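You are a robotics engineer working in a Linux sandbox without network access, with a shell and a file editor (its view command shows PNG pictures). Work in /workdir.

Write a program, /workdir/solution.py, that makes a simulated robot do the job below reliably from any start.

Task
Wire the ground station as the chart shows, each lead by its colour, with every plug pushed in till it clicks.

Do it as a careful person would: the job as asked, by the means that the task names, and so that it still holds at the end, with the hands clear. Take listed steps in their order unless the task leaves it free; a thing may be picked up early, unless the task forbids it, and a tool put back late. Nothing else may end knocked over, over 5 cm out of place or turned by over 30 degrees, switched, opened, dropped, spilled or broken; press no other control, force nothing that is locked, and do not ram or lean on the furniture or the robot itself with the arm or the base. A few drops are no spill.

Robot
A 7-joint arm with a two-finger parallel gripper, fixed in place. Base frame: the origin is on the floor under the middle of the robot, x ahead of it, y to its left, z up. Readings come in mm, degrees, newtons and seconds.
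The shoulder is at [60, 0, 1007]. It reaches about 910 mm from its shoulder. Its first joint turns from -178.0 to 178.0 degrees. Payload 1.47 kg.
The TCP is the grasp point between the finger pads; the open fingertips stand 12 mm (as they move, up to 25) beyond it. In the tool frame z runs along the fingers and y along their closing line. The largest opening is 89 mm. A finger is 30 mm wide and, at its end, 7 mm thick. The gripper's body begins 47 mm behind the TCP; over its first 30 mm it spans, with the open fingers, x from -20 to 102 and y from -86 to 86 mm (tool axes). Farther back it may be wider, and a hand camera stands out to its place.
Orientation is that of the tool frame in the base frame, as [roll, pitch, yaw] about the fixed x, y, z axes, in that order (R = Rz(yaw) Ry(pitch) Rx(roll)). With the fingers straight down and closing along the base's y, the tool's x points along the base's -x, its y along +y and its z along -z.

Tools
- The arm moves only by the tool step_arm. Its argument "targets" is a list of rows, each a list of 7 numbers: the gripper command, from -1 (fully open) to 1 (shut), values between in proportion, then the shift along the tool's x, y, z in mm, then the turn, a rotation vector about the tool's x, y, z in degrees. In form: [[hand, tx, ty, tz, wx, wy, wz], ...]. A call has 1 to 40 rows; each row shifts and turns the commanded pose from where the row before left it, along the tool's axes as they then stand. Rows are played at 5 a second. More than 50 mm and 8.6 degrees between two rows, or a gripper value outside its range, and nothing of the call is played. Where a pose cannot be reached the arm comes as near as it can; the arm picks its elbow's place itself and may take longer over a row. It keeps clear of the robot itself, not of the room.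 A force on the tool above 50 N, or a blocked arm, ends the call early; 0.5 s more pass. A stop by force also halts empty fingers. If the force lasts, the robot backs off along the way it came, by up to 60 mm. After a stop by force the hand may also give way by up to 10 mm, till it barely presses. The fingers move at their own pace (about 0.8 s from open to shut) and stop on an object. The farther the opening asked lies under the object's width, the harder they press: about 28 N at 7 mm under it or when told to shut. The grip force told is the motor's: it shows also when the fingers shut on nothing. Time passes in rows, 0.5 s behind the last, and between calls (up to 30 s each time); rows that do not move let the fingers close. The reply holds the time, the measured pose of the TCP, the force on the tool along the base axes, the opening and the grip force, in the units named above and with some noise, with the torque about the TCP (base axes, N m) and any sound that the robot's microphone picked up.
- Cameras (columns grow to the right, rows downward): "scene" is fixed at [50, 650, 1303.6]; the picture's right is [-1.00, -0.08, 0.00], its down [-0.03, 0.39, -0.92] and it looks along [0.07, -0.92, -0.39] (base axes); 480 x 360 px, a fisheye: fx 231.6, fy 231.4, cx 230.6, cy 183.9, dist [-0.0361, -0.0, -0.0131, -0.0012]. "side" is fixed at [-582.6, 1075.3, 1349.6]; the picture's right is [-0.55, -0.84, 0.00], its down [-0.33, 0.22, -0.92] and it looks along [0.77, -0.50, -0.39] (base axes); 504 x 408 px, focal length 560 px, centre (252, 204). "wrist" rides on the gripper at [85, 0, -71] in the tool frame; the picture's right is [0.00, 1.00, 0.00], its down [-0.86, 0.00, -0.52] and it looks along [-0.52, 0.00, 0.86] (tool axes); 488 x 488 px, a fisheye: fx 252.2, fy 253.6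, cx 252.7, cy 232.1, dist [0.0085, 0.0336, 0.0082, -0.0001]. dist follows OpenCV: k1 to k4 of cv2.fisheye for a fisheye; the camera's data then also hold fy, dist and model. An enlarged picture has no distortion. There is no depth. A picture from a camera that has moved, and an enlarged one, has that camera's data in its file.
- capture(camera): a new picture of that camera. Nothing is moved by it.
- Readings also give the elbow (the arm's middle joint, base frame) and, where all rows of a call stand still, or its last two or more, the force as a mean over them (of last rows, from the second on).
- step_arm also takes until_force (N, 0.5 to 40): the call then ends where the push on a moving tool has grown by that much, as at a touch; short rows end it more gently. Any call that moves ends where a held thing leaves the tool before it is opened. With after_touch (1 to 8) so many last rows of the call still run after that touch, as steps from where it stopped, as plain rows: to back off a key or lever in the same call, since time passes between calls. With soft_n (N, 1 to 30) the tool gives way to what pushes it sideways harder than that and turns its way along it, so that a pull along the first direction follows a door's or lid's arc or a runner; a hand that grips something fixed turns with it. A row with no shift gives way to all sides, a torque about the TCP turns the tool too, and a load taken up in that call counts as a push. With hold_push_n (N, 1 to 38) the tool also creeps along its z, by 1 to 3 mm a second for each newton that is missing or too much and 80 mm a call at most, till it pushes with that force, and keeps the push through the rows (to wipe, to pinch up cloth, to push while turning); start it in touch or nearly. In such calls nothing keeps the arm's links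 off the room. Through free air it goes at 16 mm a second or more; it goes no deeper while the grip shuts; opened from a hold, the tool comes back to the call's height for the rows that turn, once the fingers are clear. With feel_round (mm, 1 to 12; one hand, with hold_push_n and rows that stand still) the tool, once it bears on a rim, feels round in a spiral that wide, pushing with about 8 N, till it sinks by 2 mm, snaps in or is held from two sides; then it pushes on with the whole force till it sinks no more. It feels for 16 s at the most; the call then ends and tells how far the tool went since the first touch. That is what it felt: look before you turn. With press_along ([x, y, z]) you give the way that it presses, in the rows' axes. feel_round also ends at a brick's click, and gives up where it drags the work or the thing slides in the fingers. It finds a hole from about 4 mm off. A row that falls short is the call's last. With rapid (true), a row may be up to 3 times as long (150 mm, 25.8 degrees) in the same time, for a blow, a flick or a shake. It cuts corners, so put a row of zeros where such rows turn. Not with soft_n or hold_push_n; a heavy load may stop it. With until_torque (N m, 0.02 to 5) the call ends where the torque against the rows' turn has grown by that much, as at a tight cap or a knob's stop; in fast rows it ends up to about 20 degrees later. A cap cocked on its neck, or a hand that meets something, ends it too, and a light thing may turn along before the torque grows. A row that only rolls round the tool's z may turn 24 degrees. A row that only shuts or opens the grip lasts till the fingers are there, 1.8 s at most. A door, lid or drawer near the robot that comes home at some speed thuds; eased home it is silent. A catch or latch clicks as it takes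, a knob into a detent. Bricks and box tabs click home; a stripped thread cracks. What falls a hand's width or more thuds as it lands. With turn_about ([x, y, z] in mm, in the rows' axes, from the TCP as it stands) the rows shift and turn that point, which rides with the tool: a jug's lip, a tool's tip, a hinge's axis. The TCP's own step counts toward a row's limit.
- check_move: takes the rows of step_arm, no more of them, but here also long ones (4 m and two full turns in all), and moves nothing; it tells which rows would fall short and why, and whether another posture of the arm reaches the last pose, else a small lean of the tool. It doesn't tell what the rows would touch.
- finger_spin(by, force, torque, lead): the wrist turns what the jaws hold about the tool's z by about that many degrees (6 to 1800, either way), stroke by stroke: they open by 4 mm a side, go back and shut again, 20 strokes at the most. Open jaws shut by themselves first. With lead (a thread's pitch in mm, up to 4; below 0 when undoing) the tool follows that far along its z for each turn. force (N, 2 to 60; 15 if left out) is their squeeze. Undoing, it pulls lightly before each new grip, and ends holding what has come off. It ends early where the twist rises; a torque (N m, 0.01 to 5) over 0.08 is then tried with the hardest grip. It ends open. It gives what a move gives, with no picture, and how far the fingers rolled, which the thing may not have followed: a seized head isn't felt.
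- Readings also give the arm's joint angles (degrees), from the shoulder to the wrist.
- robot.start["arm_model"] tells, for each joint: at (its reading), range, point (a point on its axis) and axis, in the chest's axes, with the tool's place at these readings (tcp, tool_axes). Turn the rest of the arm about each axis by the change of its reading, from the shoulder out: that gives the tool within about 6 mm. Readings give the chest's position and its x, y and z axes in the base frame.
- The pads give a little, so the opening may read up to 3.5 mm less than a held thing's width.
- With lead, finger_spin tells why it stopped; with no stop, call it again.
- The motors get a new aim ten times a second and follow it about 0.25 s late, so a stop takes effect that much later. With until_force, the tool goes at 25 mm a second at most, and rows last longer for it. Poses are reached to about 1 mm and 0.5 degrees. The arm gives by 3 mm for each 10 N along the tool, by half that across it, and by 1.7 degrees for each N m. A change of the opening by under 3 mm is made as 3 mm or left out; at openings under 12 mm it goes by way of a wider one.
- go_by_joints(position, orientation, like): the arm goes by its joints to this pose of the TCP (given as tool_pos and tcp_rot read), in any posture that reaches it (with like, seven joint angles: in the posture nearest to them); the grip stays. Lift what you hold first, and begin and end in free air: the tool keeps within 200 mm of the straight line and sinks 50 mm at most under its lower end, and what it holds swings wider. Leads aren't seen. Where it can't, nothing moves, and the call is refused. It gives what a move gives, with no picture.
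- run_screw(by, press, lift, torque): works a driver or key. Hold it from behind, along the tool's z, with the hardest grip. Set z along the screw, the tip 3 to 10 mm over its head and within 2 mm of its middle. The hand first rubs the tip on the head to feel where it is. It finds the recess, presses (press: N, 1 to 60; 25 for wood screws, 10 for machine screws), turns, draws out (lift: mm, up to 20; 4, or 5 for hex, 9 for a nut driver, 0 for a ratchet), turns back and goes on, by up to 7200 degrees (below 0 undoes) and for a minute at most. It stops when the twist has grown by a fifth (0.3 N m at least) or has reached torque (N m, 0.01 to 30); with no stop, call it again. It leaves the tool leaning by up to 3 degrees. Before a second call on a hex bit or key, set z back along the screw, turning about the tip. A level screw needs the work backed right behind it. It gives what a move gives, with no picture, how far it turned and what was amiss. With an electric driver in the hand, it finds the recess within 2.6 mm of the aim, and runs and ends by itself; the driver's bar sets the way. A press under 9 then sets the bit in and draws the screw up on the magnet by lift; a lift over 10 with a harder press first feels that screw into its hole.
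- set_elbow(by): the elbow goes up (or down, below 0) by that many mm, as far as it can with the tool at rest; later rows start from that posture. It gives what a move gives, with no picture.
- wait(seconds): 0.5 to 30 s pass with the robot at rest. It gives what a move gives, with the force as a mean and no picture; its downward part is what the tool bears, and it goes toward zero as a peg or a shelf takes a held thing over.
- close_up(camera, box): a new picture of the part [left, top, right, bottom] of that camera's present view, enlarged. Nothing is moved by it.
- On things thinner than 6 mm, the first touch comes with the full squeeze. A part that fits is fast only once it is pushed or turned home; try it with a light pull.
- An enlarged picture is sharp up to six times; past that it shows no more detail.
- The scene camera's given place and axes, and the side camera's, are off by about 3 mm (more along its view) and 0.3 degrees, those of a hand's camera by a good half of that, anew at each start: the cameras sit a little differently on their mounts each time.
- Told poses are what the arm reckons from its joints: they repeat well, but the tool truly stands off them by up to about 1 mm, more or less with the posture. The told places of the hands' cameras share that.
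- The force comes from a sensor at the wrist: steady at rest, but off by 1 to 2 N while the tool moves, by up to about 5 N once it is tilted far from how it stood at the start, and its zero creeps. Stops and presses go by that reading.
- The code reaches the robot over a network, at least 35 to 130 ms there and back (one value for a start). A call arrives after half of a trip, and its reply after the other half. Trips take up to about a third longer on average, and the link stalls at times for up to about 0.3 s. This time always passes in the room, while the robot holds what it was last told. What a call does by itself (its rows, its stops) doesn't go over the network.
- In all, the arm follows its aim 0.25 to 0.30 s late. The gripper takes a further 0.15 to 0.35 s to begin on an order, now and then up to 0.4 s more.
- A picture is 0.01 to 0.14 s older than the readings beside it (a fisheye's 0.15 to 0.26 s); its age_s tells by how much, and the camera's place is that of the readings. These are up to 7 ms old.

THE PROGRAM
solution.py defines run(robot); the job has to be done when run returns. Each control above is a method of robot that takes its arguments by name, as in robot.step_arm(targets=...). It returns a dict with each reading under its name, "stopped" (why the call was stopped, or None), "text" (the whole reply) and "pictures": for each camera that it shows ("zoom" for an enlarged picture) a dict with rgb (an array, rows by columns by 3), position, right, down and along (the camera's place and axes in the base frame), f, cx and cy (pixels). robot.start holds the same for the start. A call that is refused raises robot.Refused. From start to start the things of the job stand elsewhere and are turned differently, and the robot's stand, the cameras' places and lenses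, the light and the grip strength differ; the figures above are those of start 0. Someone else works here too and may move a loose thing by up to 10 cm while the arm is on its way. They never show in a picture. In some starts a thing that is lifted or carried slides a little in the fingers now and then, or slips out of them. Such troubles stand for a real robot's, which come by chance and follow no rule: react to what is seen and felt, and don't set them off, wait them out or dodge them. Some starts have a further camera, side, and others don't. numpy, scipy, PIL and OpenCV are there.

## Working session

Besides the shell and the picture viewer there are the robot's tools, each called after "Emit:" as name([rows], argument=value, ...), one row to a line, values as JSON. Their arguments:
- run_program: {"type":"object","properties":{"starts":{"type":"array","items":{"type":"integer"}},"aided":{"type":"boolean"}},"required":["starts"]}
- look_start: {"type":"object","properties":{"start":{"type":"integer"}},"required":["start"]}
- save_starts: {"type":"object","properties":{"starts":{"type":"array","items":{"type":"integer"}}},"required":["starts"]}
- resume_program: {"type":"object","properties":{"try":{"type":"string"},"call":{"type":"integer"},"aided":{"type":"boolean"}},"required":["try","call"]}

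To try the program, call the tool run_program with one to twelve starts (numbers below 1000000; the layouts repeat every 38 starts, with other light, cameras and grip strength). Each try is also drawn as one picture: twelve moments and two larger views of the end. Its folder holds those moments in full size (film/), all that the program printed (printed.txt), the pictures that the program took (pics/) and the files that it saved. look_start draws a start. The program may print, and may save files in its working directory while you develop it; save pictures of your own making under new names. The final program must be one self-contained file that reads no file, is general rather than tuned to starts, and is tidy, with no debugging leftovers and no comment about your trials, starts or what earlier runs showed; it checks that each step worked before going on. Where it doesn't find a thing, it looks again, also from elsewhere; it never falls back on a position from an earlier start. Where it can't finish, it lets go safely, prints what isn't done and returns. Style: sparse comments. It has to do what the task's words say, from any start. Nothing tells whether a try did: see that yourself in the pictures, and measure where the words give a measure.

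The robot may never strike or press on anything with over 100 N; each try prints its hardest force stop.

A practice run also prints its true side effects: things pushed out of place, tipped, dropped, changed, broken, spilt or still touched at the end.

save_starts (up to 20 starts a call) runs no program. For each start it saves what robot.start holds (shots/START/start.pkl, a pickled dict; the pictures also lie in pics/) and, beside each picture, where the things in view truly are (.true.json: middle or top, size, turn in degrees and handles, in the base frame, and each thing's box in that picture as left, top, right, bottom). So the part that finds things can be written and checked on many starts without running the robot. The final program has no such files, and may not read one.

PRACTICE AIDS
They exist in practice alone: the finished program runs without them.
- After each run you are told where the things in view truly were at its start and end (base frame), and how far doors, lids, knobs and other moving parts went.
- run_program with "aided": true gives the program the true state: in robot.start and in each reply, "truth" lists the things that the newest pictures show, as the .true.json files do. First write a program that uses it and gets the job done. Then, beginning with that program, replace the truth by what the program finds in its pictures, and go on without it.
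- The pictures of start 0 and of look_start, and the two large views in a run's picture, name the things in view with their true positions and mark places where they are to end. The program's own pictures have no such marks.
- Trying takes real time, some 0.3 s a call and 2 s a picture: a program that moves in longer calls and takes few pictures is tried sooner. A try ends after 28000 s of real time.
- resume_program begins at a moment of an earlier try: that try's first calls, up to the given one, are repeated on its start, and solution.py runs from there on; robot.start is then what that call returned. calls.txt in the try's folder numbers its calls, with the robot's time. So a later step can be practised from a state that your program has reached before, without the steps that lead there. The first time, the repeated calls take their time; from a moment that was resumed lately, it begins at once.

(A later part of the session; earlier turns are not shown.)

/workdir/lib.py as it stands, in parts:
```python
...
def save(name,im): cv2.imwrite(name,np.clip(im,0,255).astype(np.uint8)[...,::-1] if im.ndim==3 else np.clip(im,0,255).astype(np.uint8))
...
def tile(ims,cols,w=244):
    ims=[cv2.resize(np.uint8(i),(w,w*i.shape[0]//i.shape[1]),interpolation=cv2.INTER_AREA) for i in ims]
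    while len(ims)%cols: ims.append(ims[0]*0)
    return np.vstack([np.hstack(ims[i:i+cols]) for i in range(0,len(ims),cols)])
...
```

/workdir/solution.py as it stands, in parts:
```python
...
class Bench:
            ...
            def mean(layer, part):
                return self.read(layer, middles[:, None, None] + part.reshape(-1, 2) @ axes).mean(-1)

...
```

Emit:
run_program(starts=[188,189,190,191,192,193,194,195,196,197,198,199])

```text
start 188: the program ran to its end; ended at 820 s after 452 calls; force stops 0; side effects: none; picture: runs/036_start188/film.png
truly, at the start (base frame, mm): red lead middle [196.0, 309.0, 754.0]; red plug middle [116.0, 401.0, 756.0], turned 40.0 degrees; red plug middle [272.0, 213.0, 756.0], turned -140.0 degrees; yellow lead middle [280.0, 326.0, 753.0]; yellow plug middle [134.0, 490.0, 756.0], turned 42.0 degrees; yellow plug middle [430.0, 166.0, 756.0], turned -138.0 degrees; green lead middle [598.0, -11.0, 754.0]; green plug middle [522.0, 88.0, 756.0], turned 39.0 degrees; green plug middle [678.0, -106.0, 756.0], turned -141.0 degrees; blue lead middle [537.0, 89.0, 753.0]; blue plug middle [370.0, 251.0, 756.0], turned 45.0 degrees; blue plug middle [699.0, -77.0, 756.0], turned -135.0 degrees
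truly, at the end (base frame, mm): red lead middle [285.0, 294.0, 785.0]; red plug middle [305.0, 371.0, 790.0], turned -48.0 degrees; red plug middle [364.0, 306.0, 790.0], turned -48.0 degrees; yellow lead middle [295.0, 247.0, 771.0]; yellow plug middle [271.0, 410.0, 790.0], turned 152.0 degrees; yellow plug middle [456.0, 207.0, 790.0], turned -3.0 degrees; green lead middle [474.0, 87.0, 785.0]; green plug middle [491.0, 168.0, 790.0], turned -48.0 degrees; green plug middle [557.0, 95.0, 790.0], turned -48.0 degrees; blue lead middle [440.0, 89.0, 769.0]; blue plug middle [399.0, 266.0, 790.0], turned -46.0 degrees; blue plug middle [609.0, 34.0, 790.0], turned -48.0 degrees; ground station middle [564.0, 316.0, 848.0], turned -48.0 degrees
truly, parts that move: yellow mailer right inner wall turns from 90 (shut) to 0 (open) degrees: -0 at the start, -0 to -0 on the way, -0 at the end; yellow mailer right wall top turns from 90 (shut) to 0 (open) degrees: -0 at the start, -0 to -0 on the way, -0 at the end; yellow mailer right outer wall turns from 90 (shut) to 0 (open) degrees: -0 at the start, -0 to -0 on the way, -0 at the end
a move ended early (stopped in row 2: the held thing left the tool)
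a move ended early (stopped in row 2: the held thing left the tool)
All eight plugs have clicked home.

start 189: the program ran to its end; ended at 634 s after 344 calls; force stops 0; side effects: none; picture: runs/036_start189/film.png
truly, at the start (base frame, mm): red lead middle [394.0, 246.0, 754.0]; red plug middle [396.0, 368.0, 756.0], turned -3.0 degrees; red plug middle [385.0, 124.0, 756.0], turned 177.0 degrees; yellow lead middle [434.0, 137.0, 753.0]; yellow plug middle [446.0, 356.0, 756.0], turned -2.0 degrees; yellow plug middle [428.0, -83.0, 756.0], turned 178.0 degrees; green lead middle [455.0, -350.0, 754.0]; green plug middle [458.0, -225.0, 756.0], turned 0.0 degrees; green plug middle [458.0, -475.0, 756.0], turned 180.0 degrees; blue lead middle [407.0, -201.0, 753.0]; blue plug middle [403.0, 32.0, 756.0], turned 0.0 degrees; blue plug middle [405.0, -433.0, 756.0], turned -180.0 degrees; ground station middle [658.0, -80.0, 848.0], turned -84.0 degrees
truly, at the end (base frame, mm): red lead middle [421.0, 69.0, 784.0]; red plug middle [482.0, 119.0, 790.0], turned -85.0 degrees; red plug middle [492.0, 31.0, 790.0], turned -84.0 degrees; yellow lead middle [402.0, 25.0, 770.0]; yellow plug middle [479.0, 170.0, 790.0], turned -84.0 degrees; yellow plug middle [506.0, -103.0, 790.0], turned -85.0 degrees; green lead middle [450.0, -211.0, 785.0]; green plug middle [512.0, -155.0, 790.0], turned -84.0 degrees; green plug middle [521.0, -254.0, 790.0], turned -85.0 degrees; blue lead middle [424.0, -187.0, 768.0]; blue plug middle [495.0, -21.0, 789.0], turned -83.0 degrees; blue plug middle [527.0, -333.0, 790.0], turned -84.0 degrees; ground station middle [658.0, -80.0, 848.0], turned -84.0 degrees
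truly, parts that move: yellow mailer right inner wall turns from 90 (shut) to 0 (open) degrees: -0 at the start, -0 to -0 on the way, -0 at the end
All eight plugs have clicked home.

start 190: the program ran to its end; ended at 900 s after 451 calls; force stops 0; side effects: none; picture: runs/036_start190/film.png
truly, at the start (base frame, mm): red lead middle [167.0, 548.0, 754.0]; red plug middle [86.0, 639.0, 756.0], turned 40.0 degrees; red plug middle [244.0, 453.0, 756.0], turned -140.0 degrees; yellow lead middle [321.0, 479.0, 753.0]; yellow plug middle [178.0, 646.0, 756.0], turned 41.0 degrees; yellow plug middle [467.0, 316.0, 756.0], turned -139.0 degrees; green lead middle [622.0, 164.0, 755.0]; green plug middle [563.0, 273.0, 757.0], turned 28.0 degrees; blue lead middle [563.0, 227.0, 753.0]; blue plug middle [376.0, 365.0, 756.0], turned 53.0 degrees; ground station middle [577.0, 473.0, 848.0], turned -45.0 degrees
truly, at the end (base frame, mm): red lead middle [300.0, 437.0, 785.0]; red plug middle [316.0, 514.0, 790.0], turned -46.0 degrees; red plug middle [378.0, 452.0, 790.0], turned -44.0 degrees; yellow lead middle [313.0, 393.0, 769.0]; yellow plug middle [280.0, 552.0, 790.0], turned -45.0 degrees; yellow plug middle [476.0, 359.0, 790.0], turned -45.0 degrees; green lead middle [500.0, 239.0, 785.0]; green plug middle [512.0, 321.0, 790.0], turned -45.0 degrees; green plug middle [582.0, 252.0, 790.0], turned -45.0 degrees; blue lead middle [464.0, 241.0, 768.0]; blue plug middle [415.0, 415.0, 789.0], turned -43.0 degrees; blue plug middle [638.0, 195.0, 790.0], turned -47.0 degrees; ground station middle [577.0, 473.0, 848.0], turned -45.0 degrees
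truly, parts that move: yellow mailer right inner wall turns from 90 (shut) to 0 (open) degrees: -0 at the start, -0 to -0 on the way, -0 at the end
a move ended early (stopped in row 3: the held thing left the tool)
a move ended early (stopped in row 8: the held thing left the tool)
a move ended early (stopped in row 12: the held thing left the tool)
All eight plugs have clicked home.

start 191: the program ran to its end; ended at 636 s after 342 calls; force stops 0; side effects: none; picture: runs/036_start191/film.png
truly, at the start (base frame, mm): red lead middle [233.0, 575.0, 754.0]; red plug middle [168.0, 678.0, 756.0], turned 31.0 degrees; red plug middle [293.0, 468.0, 756.0], turned -149.0 degrees; yellow lead middle [282.0, 450.0, 753.0]; yellow plug middle [135.0, 613.0, 756.0], turned 43.0 degrees; yellow plug middle [433.0, 290.0, 756.0], turned -137.0 degrees; green lead middle [635.0, 135.0, 754.0]; green plug middle [541.0, 217.0, 756.0], turned 50.0 degrees; blue lead middle [562.0, 98.0, 753.0]; blue plug middle [387.0, 251.0, 756.0], turned 48.0 degrees; blue plug middle [732.0, -60.0, 756.0], turned -132.0 degrees; ground station middle [571.0, 457.0, 848.0], turned -47.0 degrees
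truly, at the end (base frame, mm): red lead middle [293.0, 429.0, 784.0]; red plug middle [311.0, 506.0, 790.0], turned -47.0 degrees; red plug middle [372.0, 442.0, 790.0], turned -47.0 degrees; yellow lead middle [306.0, 384.0, 769.0]; yellow plug middle [278.0, 546.0, 790.0], turned -46.0 degrees; yellow plug middle [466.0, 346.0, 790.0], turned -47.0 degrees; green lead middle [486.0, 225.0, 785.0]; green plug middle [501.0, 307.0, 790.0], turned -46.0 degrees; green plug middle [569.0, 235.0, 790.0], turned -47.0 degrees; blue lead middle [452.0, 229.0, 770.0]; blue plug middle [408.0, 404.0, 790.0], turned -46.0 degrees; blue plug middle [623.0, 176.0, 790.0], turned -47.0 degrees; ground station middle [571.0, 457.0, 848.0], turned -47.0 degrees
truly, parts that move: yellow mailer right inner wall turns from 90 (shut) to 0 (open) degrees: -0 at the start, -0 to -0 on the way, -0 at the end; yellow mailer right wall top turns from 90 (shut) to 0 (open) degrees: -0 at the start, -0 to -0 on the way, -0 at the end; yellow mailer right outer wall turns from 90 (shut) to 0 (open) degrees: -0 at the start, -0 to -0 on the way, -0 at the end; yellow mailer right front ear turns from 90 (shut) to 0 (open) degrees: -0 at the start, -0 to -0 on the way, -0 at the end; yellow mailer right back ear turns from 90 (shut) to 0 (open) degrees: 0 at the start, 0 to 0 on the way, 0 at the end
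All eight plugs have clicked home.

start 192: the program ran to its end; ended at 620 s after 337 calls; force stops 0; side effects: none; picture: runs/036_start192/film.png
truly, at the start (base frame, mm): red lead middle [236.0, 371.0, 754.0]; red plug middle [151.0, 460.0, 756.0], turned 42.0 degrees; red plug middle [316.0, 279.0, 756.0], turned -138.0 degrees; yellow lead middle [326.0, 338.0, 753.0]; yellow plug middle [197.0, 515.0, 756.0], turned 37.0 degrees; yellow plug middle [460.0, 164.0, 756.0], turned -143.0 degrees; green lead middle [677.0, 9.0, 754.0]; green plug middle [578.0, 85.0, 756.0], turned 54.0 degrees; green plug middle [780.0, -62.0, 756.0], turned -126.0 degrees; blue lead middle [538.0, 30.0, 753.0]; blue plug middle [362.0, 181.0, 756.0], turned 48.0 degrees; blue plug middle [710.0, -127.0, 756.0], turned -132.0 degrees; ground station middle [600.0, 306.0, 848.0], turned -45.0 degrees
truly, at the end (base frame, mm): red lead middle [323.0, 268.0, 785.0]; red plug middle [339.0, 345.0, 790.0], turned -45.0 degrees; red plug middle [402.0, 284.0, 790.0], turned -44.0 degrees; yellow lead middle [337.0, 224.0, 769.0]; yellow plug middle [304.0, 383.0, 790.0], turned -44.0 degrees; yellow plug middle [499.0, 190.0, 790.0], turned -45.0 degrees; green lead middle [524.0, 71.0, 784.0]; green plug middle [537.0, 154.0, 790.0], turned -44.0 degrees; green plug middle [607.0, 84.0, 790.0], turned -45.0 degrees; blue lead middle [488.0, 74.0, 769.0]; blue plug middle [439.0, 247.0, 790.0], turned -44.0 degrees; blue plug middle [662.0, 27.0, 790.0], turned -46.0 degrees; ground station middle [600.0, 306.0, 848.0], turned -45.0 degrees
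truly, parts that move: yellow mailer right inner wall turns from 90 (shut) to 0 (open) degrees: -0 at the start, -0 to -0 on the way, -0 at the end; yellow mailer right outer wall turns from 90 (shut) to 0 (open) degrees: -0 at the start, -0 to -0 on the way, -0 at the end
All eight plugs have clicked home.

start 193: the program ran to its end; ended at 639 s after 351 calls; force stops 0; side effects: none; picture: runs/036_start193/film.png
truly, at the start (base frame, mm): red lead middle [83.0, 583.0, 754.0]; red plug middle [2.0, 674.0, 756.0], turned 42.0 degrees; red plug middle [160.0, 487.0, 756.0], turned -139.0 degrees; yellow lead middle [183.0, 443.0, 753.0]; yellow plug middle [29.0, 598.0, 756.0], turned 54.0 degrees; yellow plug middle [328.0, 278.0, 756.0], turned -140.0 degrees; green lead middle [494.0, 209.0, 755.0]; green plug middle [392.0, 280.0, 757.0], turned 53.0 degrees; green plug middle [606.0, 155.0, 756.0], turned -114.0 degrees; blue lead middle [466.0, 216.0, 753.0]; blue plug middle [307.0, 384.0, 756.0], turned 43.0 degrees
truly, at the end (base frame, mm): red lead middle [158.0, 492.0, 784.0]; red plug middle [175.0, 570.0, 790.0], turned -46.0 degrees; red plug middle [237.0, 507.0, 790.0], turned -45.0 degrees; yellow lead middle [171.0, 448.0, 768.0]; yellow plug middle [141.0, 608.0, 790.0], turned -45.0 degrees; yellow plug middle [333.0, 412.0, 790.0], turned -46.0 degrees; green lead middle [356.0, 292.0, 784.0]; green plug middle [369.0, 374.0, 790.0], turned -45.0 degrees; green plug middle [438.0, 304.0, 790.0], turned -46.0 degrees; blue lead middle [319.0, 295.0, 768.0]; blue plug middle [273.0, 469.0, 790.0], turned -44.0 degrees; blue plug middle [491.0, 244.0, 790.0], turned -47.0 degrees; ground station middle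 [436.0, 525.0, 848.0], turned -46.0 degrees
truly, parts that move: yellow mailer right inner wall turns from 90 (shut) to 0 (open) degrees: -0 at the start, -0 to -0 on the way, -0 at the end; yellow mailer right wall top turns from 90 (shut) to 0 (open) degrees: -0 at the start, -0 to -0 on the way, -0 at the end; yellow mailer right outer wall turns from 90 (shut) to 0 (open) degrees: -0 at the start, -0 to -0 on the way, -0 at the end; yellow mailer right front ear turns from 90 (shut) to 0 (open) degrees: -0 at the start, -0 to -0 on the way, -0 at the end
All eight plugs have clicked home.

start 194: the program ran to its end; ended at 631 s after 338 calls; force stops 0; side effects: none; picture: runs/036_start194/film.png
truly, at the start (base frame, mm): red lead middle [316.0, 327.0, 754.0]; red plug middle [235.0, 418.0, 756.0], turned 40.0 degrees; red plug middle [393.0, 232.0, 756.0], turned -140.0 degrees; yellow lead middle [462.0, 202.0, 753.0]; yellow plug middle [344.0, 388.0, 756.0], turned 33.0 degrees; yellow plug middle [585.0, 20.0, 756.0], turned -147.0 degrees; green lead middle [742.0, 12.0, 754.0]; green plug middle [637.0, 80.0, 756.0], turned 58.0 degrees; blue lead middle [677.0, -25.0, 753.0]; blue plug middle [519.0, 145.0, 756.0], turned 42.0 degrees; blue plug middle [831.0, -199.0, 756.0], turned -138.0 degrees; controller box middle [182.0, 663.0, 759.0], turned -37.0 degrees
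truly, at the end (base frame, mm): red lead middle [391.0, 331.0, 784.0]; red plug middle [408.0, 409.0, 790.0], turned -46.0 degrees; red plug middle [470.0, 346.0, 790.0], turned -45.0 degrees; yellow lead middle [405.0, 285.0, 772.0]; yellow plug middle [373.0, 447.0, 790.0], turned -45.0 degrees; yellow plug middle [567.0, 253.0, 790.0], turned -46.0 degrees; green lead middle [591.0, 133.0, 785.0]; green plug middle [604.0, 216.0, 790.0], turned -45.0 degrees; green plug middle [673.0, 146.0, 790.0], turned -45.0 degrees; blue lead middle [555.0, 136.0, 769.0]; blue plug middle [506.0, 309.0, 790.0], turned -44.0 degrees; blue plug middle [728.0, 87.0, 790.0], turned -45.0 degrees; ground station middle [669.0, 367.0, 848.0], turned -45.0 degrees
truly, parts that move: yellow mailer right inner wall turns from 90 (shut) to 0 (open) degrees: -0 at the start, -0 to -0 on the way, -0 at the end; yellow mailer right wall top turns from 90 (shut) to 0 (open) degrees: -0 at the start, -0 to -0 on the way, -0 at the end; yellow mailer right outer wall turns from 90 (shut) to 0 (open) degrees: -0 at the start, -0 to -0 on the way, -0 at the end; yellow mailer right front ear turns from 90 (shut) to 0 (open) degrees: -0 at the start, -0 to -0 on the way, -0 at the end
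All eight plugs have clicked home.

start 195: the program ran to its end; ended at 816 s after 446 calls; force stops 0; side effects: none; picture: runs/036_start195/film.png
truly, at the start (base frame, mm): red lead middle [360.0, -209.0, 754.0]; red plug middle [426.0, -106.0, 756.0], turned -34.0 degrees; red plug middle [289.0, -309.0, 756.0], turned 146.0 degrees; yellow lead middle [370.0, -308.0, 753.0]; yellow plug middle [552.0, -185.0, 756.0], turned -55.0 degrees; yellow plug middle [191.0, -436.0, 756.0], turned 125.0 degrees; green lead middle [2.0, -634.0, 754.0]; green plug middle [98.0, -556.0, 756.0], turned -50.0 degrees; green plug middle [-92.0, -717.0, 756.0], turned 130.0 degrees; blue lead middle [42.0, -496.0, 753.0]; blue plug middle [206.0, -332.0, 756.0], turned -46.0 degrees; blue plug middle [-126.0, -656.0, 756.0], turned 134.0 degrees; ground station middle [267.0, -625.0, 848.0], turned -136.0 degrees
truly, at the end (base frame, mm): red lead middle [233.0, -347.0, 784.0]; red plug middle [311.0, -364.0, 790.0], turned -136.0 degrees; red plug middle [247.0, -426.0, 790.0], turned -135.0 degrees; yellow lead middle [188.0, -361.0, 771.0]; yellow plug middle [349.0, -330.0, 790.0], turned -135.0 degrees; yellow plug middle [153.0, -522.0, 790.0], turned -136.0 degrees; green lead middle [33.0, -545.0, 785.0]; green plug middle [116.0, -559.0, 790.0], turned -135.0 degrees; green plug middle [45.0, -628.0, 790.0], turned -136.0 degrees; blue lead middle [37.0, -511.0, 769.0]; blue plug middle [211.0, -463.0, 790.0], turned -135.0 degrees; blue plug middle [-13.0, -683.0, 790.0], turned -135.0 degrees; ground station middle [267.0, -625.0, 848.0], turned -136.0 degrees
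truly, parts that move: yellow mailer right inner wall turns from 90 (shut) to 0 (open) degrees: -0 at the start, -0 to -0 on the way, -0 at the end; yellow mailer right wall top turns from 90 (shut) to 0 (open) degrees: -0 at the start, -0 to -0 on the way, -0 at the end; yellow mailer right outer wall turns from 90 (shut) to 0 (open) degrees: -0 at the start, -0 to -0 on the way, -0 at the end; yellow mailer right back ear turns from 90 (shut) to 0 (open) degrees: 0 at the start, 0 to 0 on the way, 0 at the end
a move ended early (stopped in row 3: the held thing left the tool)
All eight plugs have clicked home.

start 196: the program ran to its end; ended at 689 s after 383 calls; force stops 0; side effects: none; picture: runs/036_start196/film.png
truly, at the start (base frame, mm): red lead middle [212.0, 511.0, 754.0]; red plug middle [119.0, 590.0, 756.0], turned 48.0 degrees; red plug middle [302.0, 428.0, 756.0], turned -132.0 degrees; yellow lead middle [353.0, 461.0, 753.0]; yellow plug middle [199.0, 618.0, 756.0], turned 45.0 degrees; yellow plug middle [511.0, 309.0, 756.0], turned -135.0 degrees; green lead middle [720.0, 115.0, 754.0]; green plug middle [613.0, 179.0, 756.0], turned 60.0 degrees; green plug middle [829.0, 55.0, 756.0], turned -120.0 degrees; blue lead middle [543.0, 187.0, 753.0]; blue plug middle [359.0, 329.0, 756.0], turned 52.0 degrees; blue plug middle [723.0, 40.0, 756.0], turned -128.0 degrees; ground station middle [610.0, 444.0, 848.0], turned -45.0 degrees
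truly, at the end (base frame, mm): red lead middle [332.0, 407.0, 784.0]; red plug middle [348.0, 484.0, 790.0], turned -46.0 degrees; red plug middle [411.0, 423.0, 790.0], turned -44.0 degrees; yellow lead middle [346.0, 363.0, 769.0]; yellow plug middle [313.0, 523.0, 790.0], turned -44.0 degrees; yellow plug middle [508.0, 329.0, 790.0], turned -45.0 degrees; green lead middle [533.0, 209.0, 785.0]; green plug middle [544.0, 292.0, 790.0], turned -45.0 degrees; green plug middle [615.0, 223.0, 790.0], turned -45.0 degrees; blue lead middle [496.0, 211.0, 769.0]; blue plug middle [447.0, 385.0, 790.0], turned -43.0 degrees; blue plug middle [669.0, 164.0, 790.0], turned -46.0 degrees; ground station middle [610.0, 444.0, 848.0], turned -45.0 degrees
truly, parts that move: yellow mailer right inner wall turns from 90 (shut) to 0 (open) degrees: -0 at the start, -0 to -0 on the way, -0 at the end
All eight plugs have clicked home.

start 197: the program ran to its end; ended at 751 s after 397 calls; force stops 0; side effects: none; picture: runs/036_start197/film.png
truly, at the start (base frame, mm): red lead middle [206.0, 357.0, 754.0]; red plug middle [145.0, 463.0, 756.0], turned 29.0 degrees; red plug middle [262.0, 249.0, 756.0], turned -151.0 degrees; yellow lead middle [339.0, 231.0, 753.0]; yellow plug middle [197.0, 398.0, 756.0], turned 41.0 degrees; yellow plug middle [486.0, 68.0, 756.0], turned -139.0 degrees; green lead middle [676.0, -107.0, 754.0]; green plug middle [582.0, -26.0, 756.0], turned 50.0 degrees; green plug middle [774.0, -184.0, 756.0], turned -130.0 degrees; blue lead middle [696.0, -45.0, 753.0]; blue plug middle [514.0, 100.0, 756.0], turned 51.0 degrees; blue plug middle [874.0, -194.0, 756.0], turned -129.0 degrees
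truly, at the end (base frame, mm): red lead middle [325.0, 217.0, 783.0]; red plug middle [340.0, 294.0, 790.0], turned -45.0 degrees; red plug middle [404.0, 233.0, 790.0], turned -44.0 degrees; yellow lead middle [339.0, 173.0, 769.0]; yellow plug middle [305.0, 333.0, 790.0], turned -44.0 degrees; yellow plug middle [502.0, 141.0, 790.0], turned -45.0 degrees; green lead middle [528.0, 22.0, 784.0]; green plug middle [539.0, 104.0, 790.0], turned -44.0 degrees; green plug middle [610.0, 36.0, 790.0], turned -44.0 degrees; blue lead middle [492.0, 23.0, 769.0]; blue plug middle [441.0, 197.0, 790.0], turned -42.0 degrees; blue plug middle [666.0, -21.0, 790.0], turned -45.0 degrees; ground station middle [602.0, 257.0, 848.0], turned -44.0 degrees
truly, parts that move: yellow mailer right inner wall turns from 90 (shut) to 0 (open) degrees: -0 at the start, -0 to -0 on the way, -0 at the end
All eight plugs have clicked home.

start 198: the program ran to its end; ended at 679 s after 354 calls; force stops 0; side effects: none; picture: runs/036_start198/film.png
truly, at the start (base frame, mm): red lead middle [217.0, 324.0, 754.0]; red plug middle [131.0, 411.0, 756.0], turned 43.0 degrees; red plug middle [299.0, 233.0, 756.0], turned -137.0 degrees; yellow lead middle [338.0, 326.0, 753.0]; yellow plug middle [215.0, 508.0, 756.0], turned 35.0 degrees; yellow plug middle [465.0, 147.0, 756.0], turned -145.0 degrees; green lead middle [740.0, -2.0, 754.0]; green plug middle [630.0, 57.0, 756.0], turned 63.0 degrees; green plug middle [852.0, -56.0, 756.0], turned -117.0 degrees; blue lead middle [520.0, 115.0, 753.0]; blue plug middle [381.0, 301.0, 756.0], turned 36.0 degrees; blue plug middle [655.0, -75.0, 756.0], turned -144.0 degrees
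truly, at the end (base frame, mm): red lead middle [356.0, 280.0, 784.0]; red plug middle [372.0, 358.0, 790.0], turned -45.0 degrees; red plug middle [435.0, 296.0, 790.0], turned -44.0 degrees; yellow lead middle [370.0, 234.0, 771.0]; yellow plug middle [336.0, 395.0, 790.0], turned -43.0 degrees; yellow plug middle [533.0, 204.0, 790.0], turned -44.0 degrees; green lead middle [560.0, 85.0, 784.0]; green plug middle [571.0, 168.0, 790.0], turned -44.0 degrees; green plug middle [642.0, 99.0, 790.0], turned -44.0 degrees; blue lead middle [525.0, 88.0, 769.0]; blue plug middle [473.0, 260.0, 790.0], turned -43.0 degrees; blue plug middle [698.0, 42.0, 790.0], turned -44.0 degrees; ground station middle [633.0, 321.0, 848.0], turned -44.0 degrees
truly, parts that move: yellow mailer right inner wall turns from 90 (shut) to 0 (open) degrees: -0 at the start, -0 to -0 on the way, -0 at the end
All eight plugs have clicked home.

start 199: the program ran to its end; ended at 667 s after 357 calls; force stops 0; side effects: none; picture: runs/036_start199/film.png
truly, at the start (base frame, mm): red lead middle [205.0, 375.0, 754.0]; red plug middle [129.0, 472.0, 756.0], turned 37.0 degrees; red plug middle [275.0, 276.0, 756.0], turned -143.0 degrees; yellow lead middle [326.0, 308.0, 753.0]; yellow plug middle [181.0, 472.0, 756.0], turned 41.0 degrees; yellow plug middle [494.0, 170.0, 756.0], turned -122.0 degrees; green lead middle [664.0, -13.0, 754.0]; green plug middle [572.0, 71.0, 756.0], turned 49.0 degrees; green plug middle [760.0, -92.0, 756.0], turned -131.0 degrees; blue lead middle [529.0, 69.0, 753.0]; blue plug middle [361.0, 230.0, 756.0], turned 45.0 degrees; blue plug middle [692.0, -96.0, 756.0], turned -135.0 degrees
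truly, at the end (base frame, mm): red lead middle [372.0, 253.0, 784.0]; red plug middle [391.0, 330.0, 790.0], turned -48.0 degrees; red plug middle [452.0, 265.0, 790.0], turned -47.0 degrees; yellow lead middle [384.0, 207.0, 768.0]; yellow plug middle [358.0, 370.0, 790.0], turned -47.0 degrees; yellow plug middle [543.0, 166.0, 790.0], turned -48.0 degrees; green lead middle [563.0, 47.0, 785.0]; green plug middle [579.0, 128.0, 790.0], turned -47.0 degrees; green plug middle [646.0, 56.0, 790.0], turned -48.0 degrees; blue lead middle [527.0, 49.0, 769.0]; blue plug middle [486.0, 225.0, 790.0], turned -46.0 degrees; blue plug middle [698.0, -5.0, 790.0], turned -49.0 degrees; ground station middle [651.0, 277.0, 848.0], turned -47.0 degrees
truly, parts that move: yellow mailer right inner wall turns from 90 (shut) to 0 (open) degrees: -0 at the start, -0 to -0 on the way, -0 at the end
All eight plugs have clicked home.
```

```bash
cd /workdir && md5sum solution.py && python3 - <<'E'
import numpy as np
R={188:([564,316],[(271,410),(305,371),(364,306),(399,266),(456,207),(491,168),(557,95),(609,34)]),
189:([658,-80],[(479,170),(482,119),(492,31),(495,-21),(506,-103),(512,-155),(521,-254),(527,-333)]),
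190:([577,473],[(280,552),(316,514),(378,452),(415,415),(476,359),(512,321),(582,252),(638,195)]),
191:([571,457],[(278,546),(311,506),(372,442),(408,404),(466,346),(501,307),(569,235),(623,176)]),
192:([600,306],[(304,383),(339,345),(402,284),(439,247),(499,190),(537,154),(607,84),(662,27)]),
193:([436,525],[(141,608),(175,570),(237,507),(273,469),(333,412),(369,374),(438,304),(491,244)]),
194:([669,367],[(373,447),(408,409),(470,346),(506,309),(567,253),(604,216),(673,146),(728,87)]),
195:([267,-625],[(349,-330),(311,-364),(247,-426),(211,-463),(153,-522),(116,-559),(45,-628),(-13,-683)]),
196:([610,444],[(313,523),(348,484),(411,423),(447,385),(508,329),(544,292),(615,223),(669,164)]),
197:([602,257],[(305,333),(340,294),(404,233),(441,197),(502,141),(539,104),(610,36),(666,-21)]),
198:([633,321],[(336,395),(372,358),(435,296),(473,260),(533,204),(571,168),(642,99),(698,42)]),
199:([651,277],[(358,370),(391,330),(452,265),(486,225),(543,166),(579,128),(646,56),(698,-5)])}
for s,(c,p) in R.items():
    p=np.array(p,float)-c;d=np.linalg.svd(p-p.mean(0))[2][0];d*=np.sign(d@(p[-1]-p[0]));n=np.array([-d[1],d[0]])
    print(s,np.round(p@d).astype(int),np.round(p@n,1))
E
ls runs/036_start188/film runs/036_start188/pics | tail -14
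```

```text
8c6482a5278093d99fb3c62be287a5e7  solution.py
188 [-266 -215 -127  -74    8   61  159  239] [-154.  -155.  -154.9 -155.8 -153.2 -153.5 -153.6 -156. ]
189 [-267 -216 -127  -75    8   60  160  239] [-153.3 -155.3 -154.1 -156.3 -153.5 -152.7 -153.6 -155.5]
190 [-267 -214 -127  -74    8   61  159  239] [-152.9 -154.5 -155.  -155.2 -152.1 -153.7 -153.5 -154.6]
191 [-266 -214 -126  -73    9   61  160  240] [-152.3 -155.7 -155.2 -155.  -152.5 -153.8 -153.6 -154.8]
192 [-265 -213 -126  -73    9   62  161  240] [-152.8 -155.3 -154.6 -155.  -153.5 -152.5 -153.3 -155.3]
193 [-265 -214 -126  -74    9   61  160  240] [-153.4 -155.6 -155.1 -155.8 -152.6 -153.3 -152.8 -156.6]
194 [-266 -214 -126  -74    9   61  159  240] [-153.  -155.1 -155.7 -156.3 -152.7 -152.7 -153.3 -156. ]
195 [-265 -214 -125  -74    9   61  160  240] [-152.7 -155.1 -155.8 -154.7 -153.4 -153.  -153.6 -155.1]
196 [-266 -214 -126  -74    9   60  159  239] [-153.5 -156.5 -155.3 -156.8 -153.5 -154.3 -153.1 -156.8]
197 [-266 -214 -125  -74    9   61  160  239] [-152.2 -155.8 -155.  -155.1 -152.9 -153.7 -153.1 -155.1]
198 [-265 -213 -125  -73    9   62  161  241] [-153.2 -154.8 -155.6 -155.1 -153.6 -153.1 -153.4 -155.4]
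199 [-267 -215 -126  -73    9   61  160  240] [-153.1 -155.8 -154.8 -156.8 -154.6 -153.8 -153.  -155.9]
485_zoom.json
485_zoom.png
489_zoom.json
489_zoom.png
492_zoom.json
492_zoom.png
494_zoom.json
494_zoom.png
496_zoom.json
496_zoom.png
498_zoom.json
498_zoom.png
500_zoom.json
500_zoom.png
```

View /workdir/runs/036_start188/film.png

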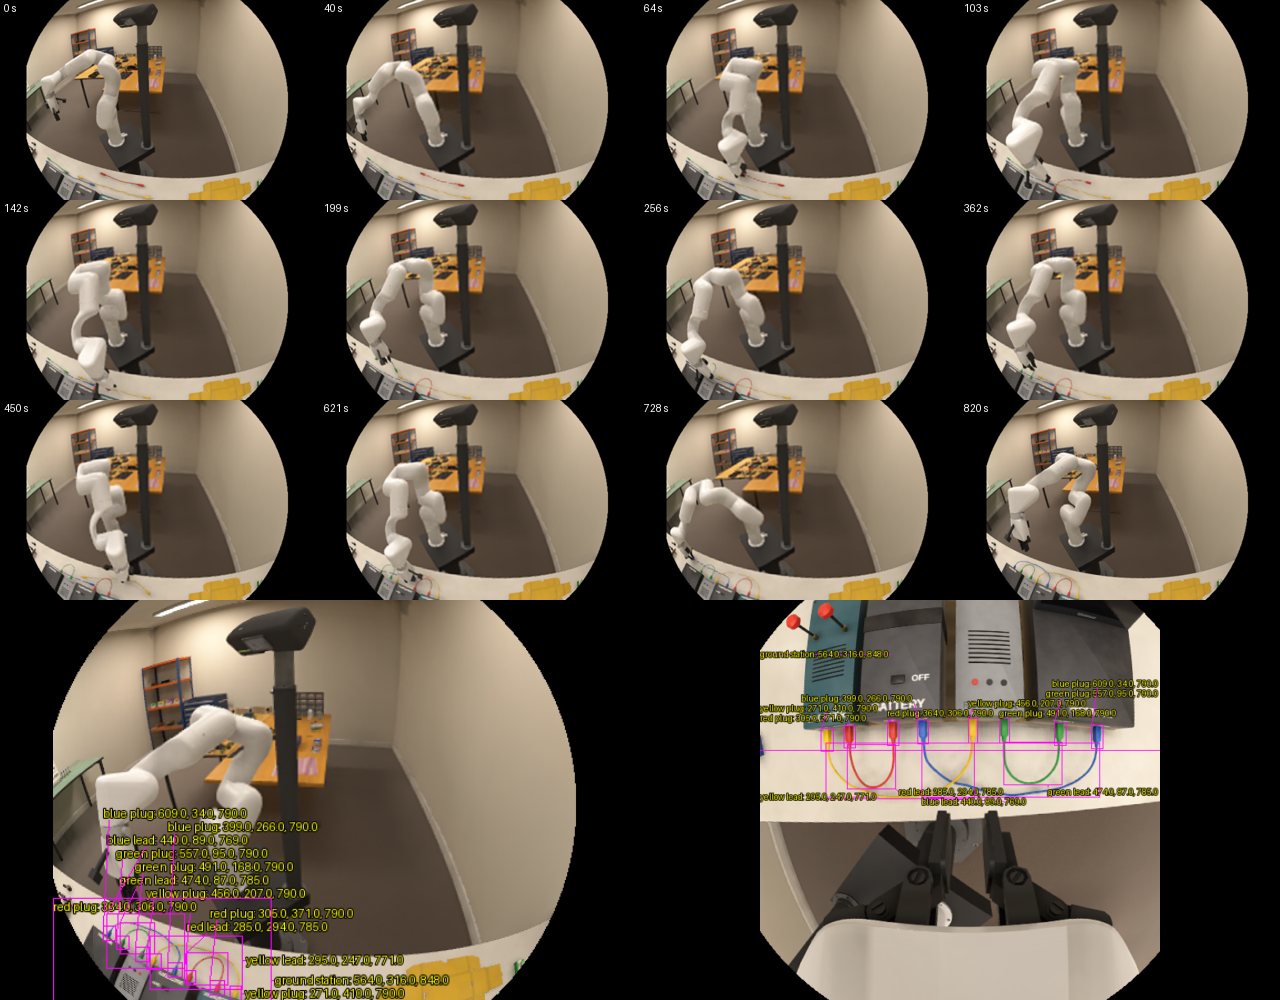

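```bash
cd /workdir && python3 - <<'E'
from lib import *
fs=sorted(glob.glob('runs/036_start188/pics/*_zoom.png'))[-8:]
print([f.split('/')[-1] for f in fs])
save('pics/sv.png',tile([cv2.imread(f)[...,::-1] for f in fs],4,300))
E
```

```text
['481_zoom.png', '485_zoom.png', '489_zoom.png', '492_zoom.png', '494_zoom.png', '496_zoom.png', '498_zoom.png', '500_zoom.png']
```

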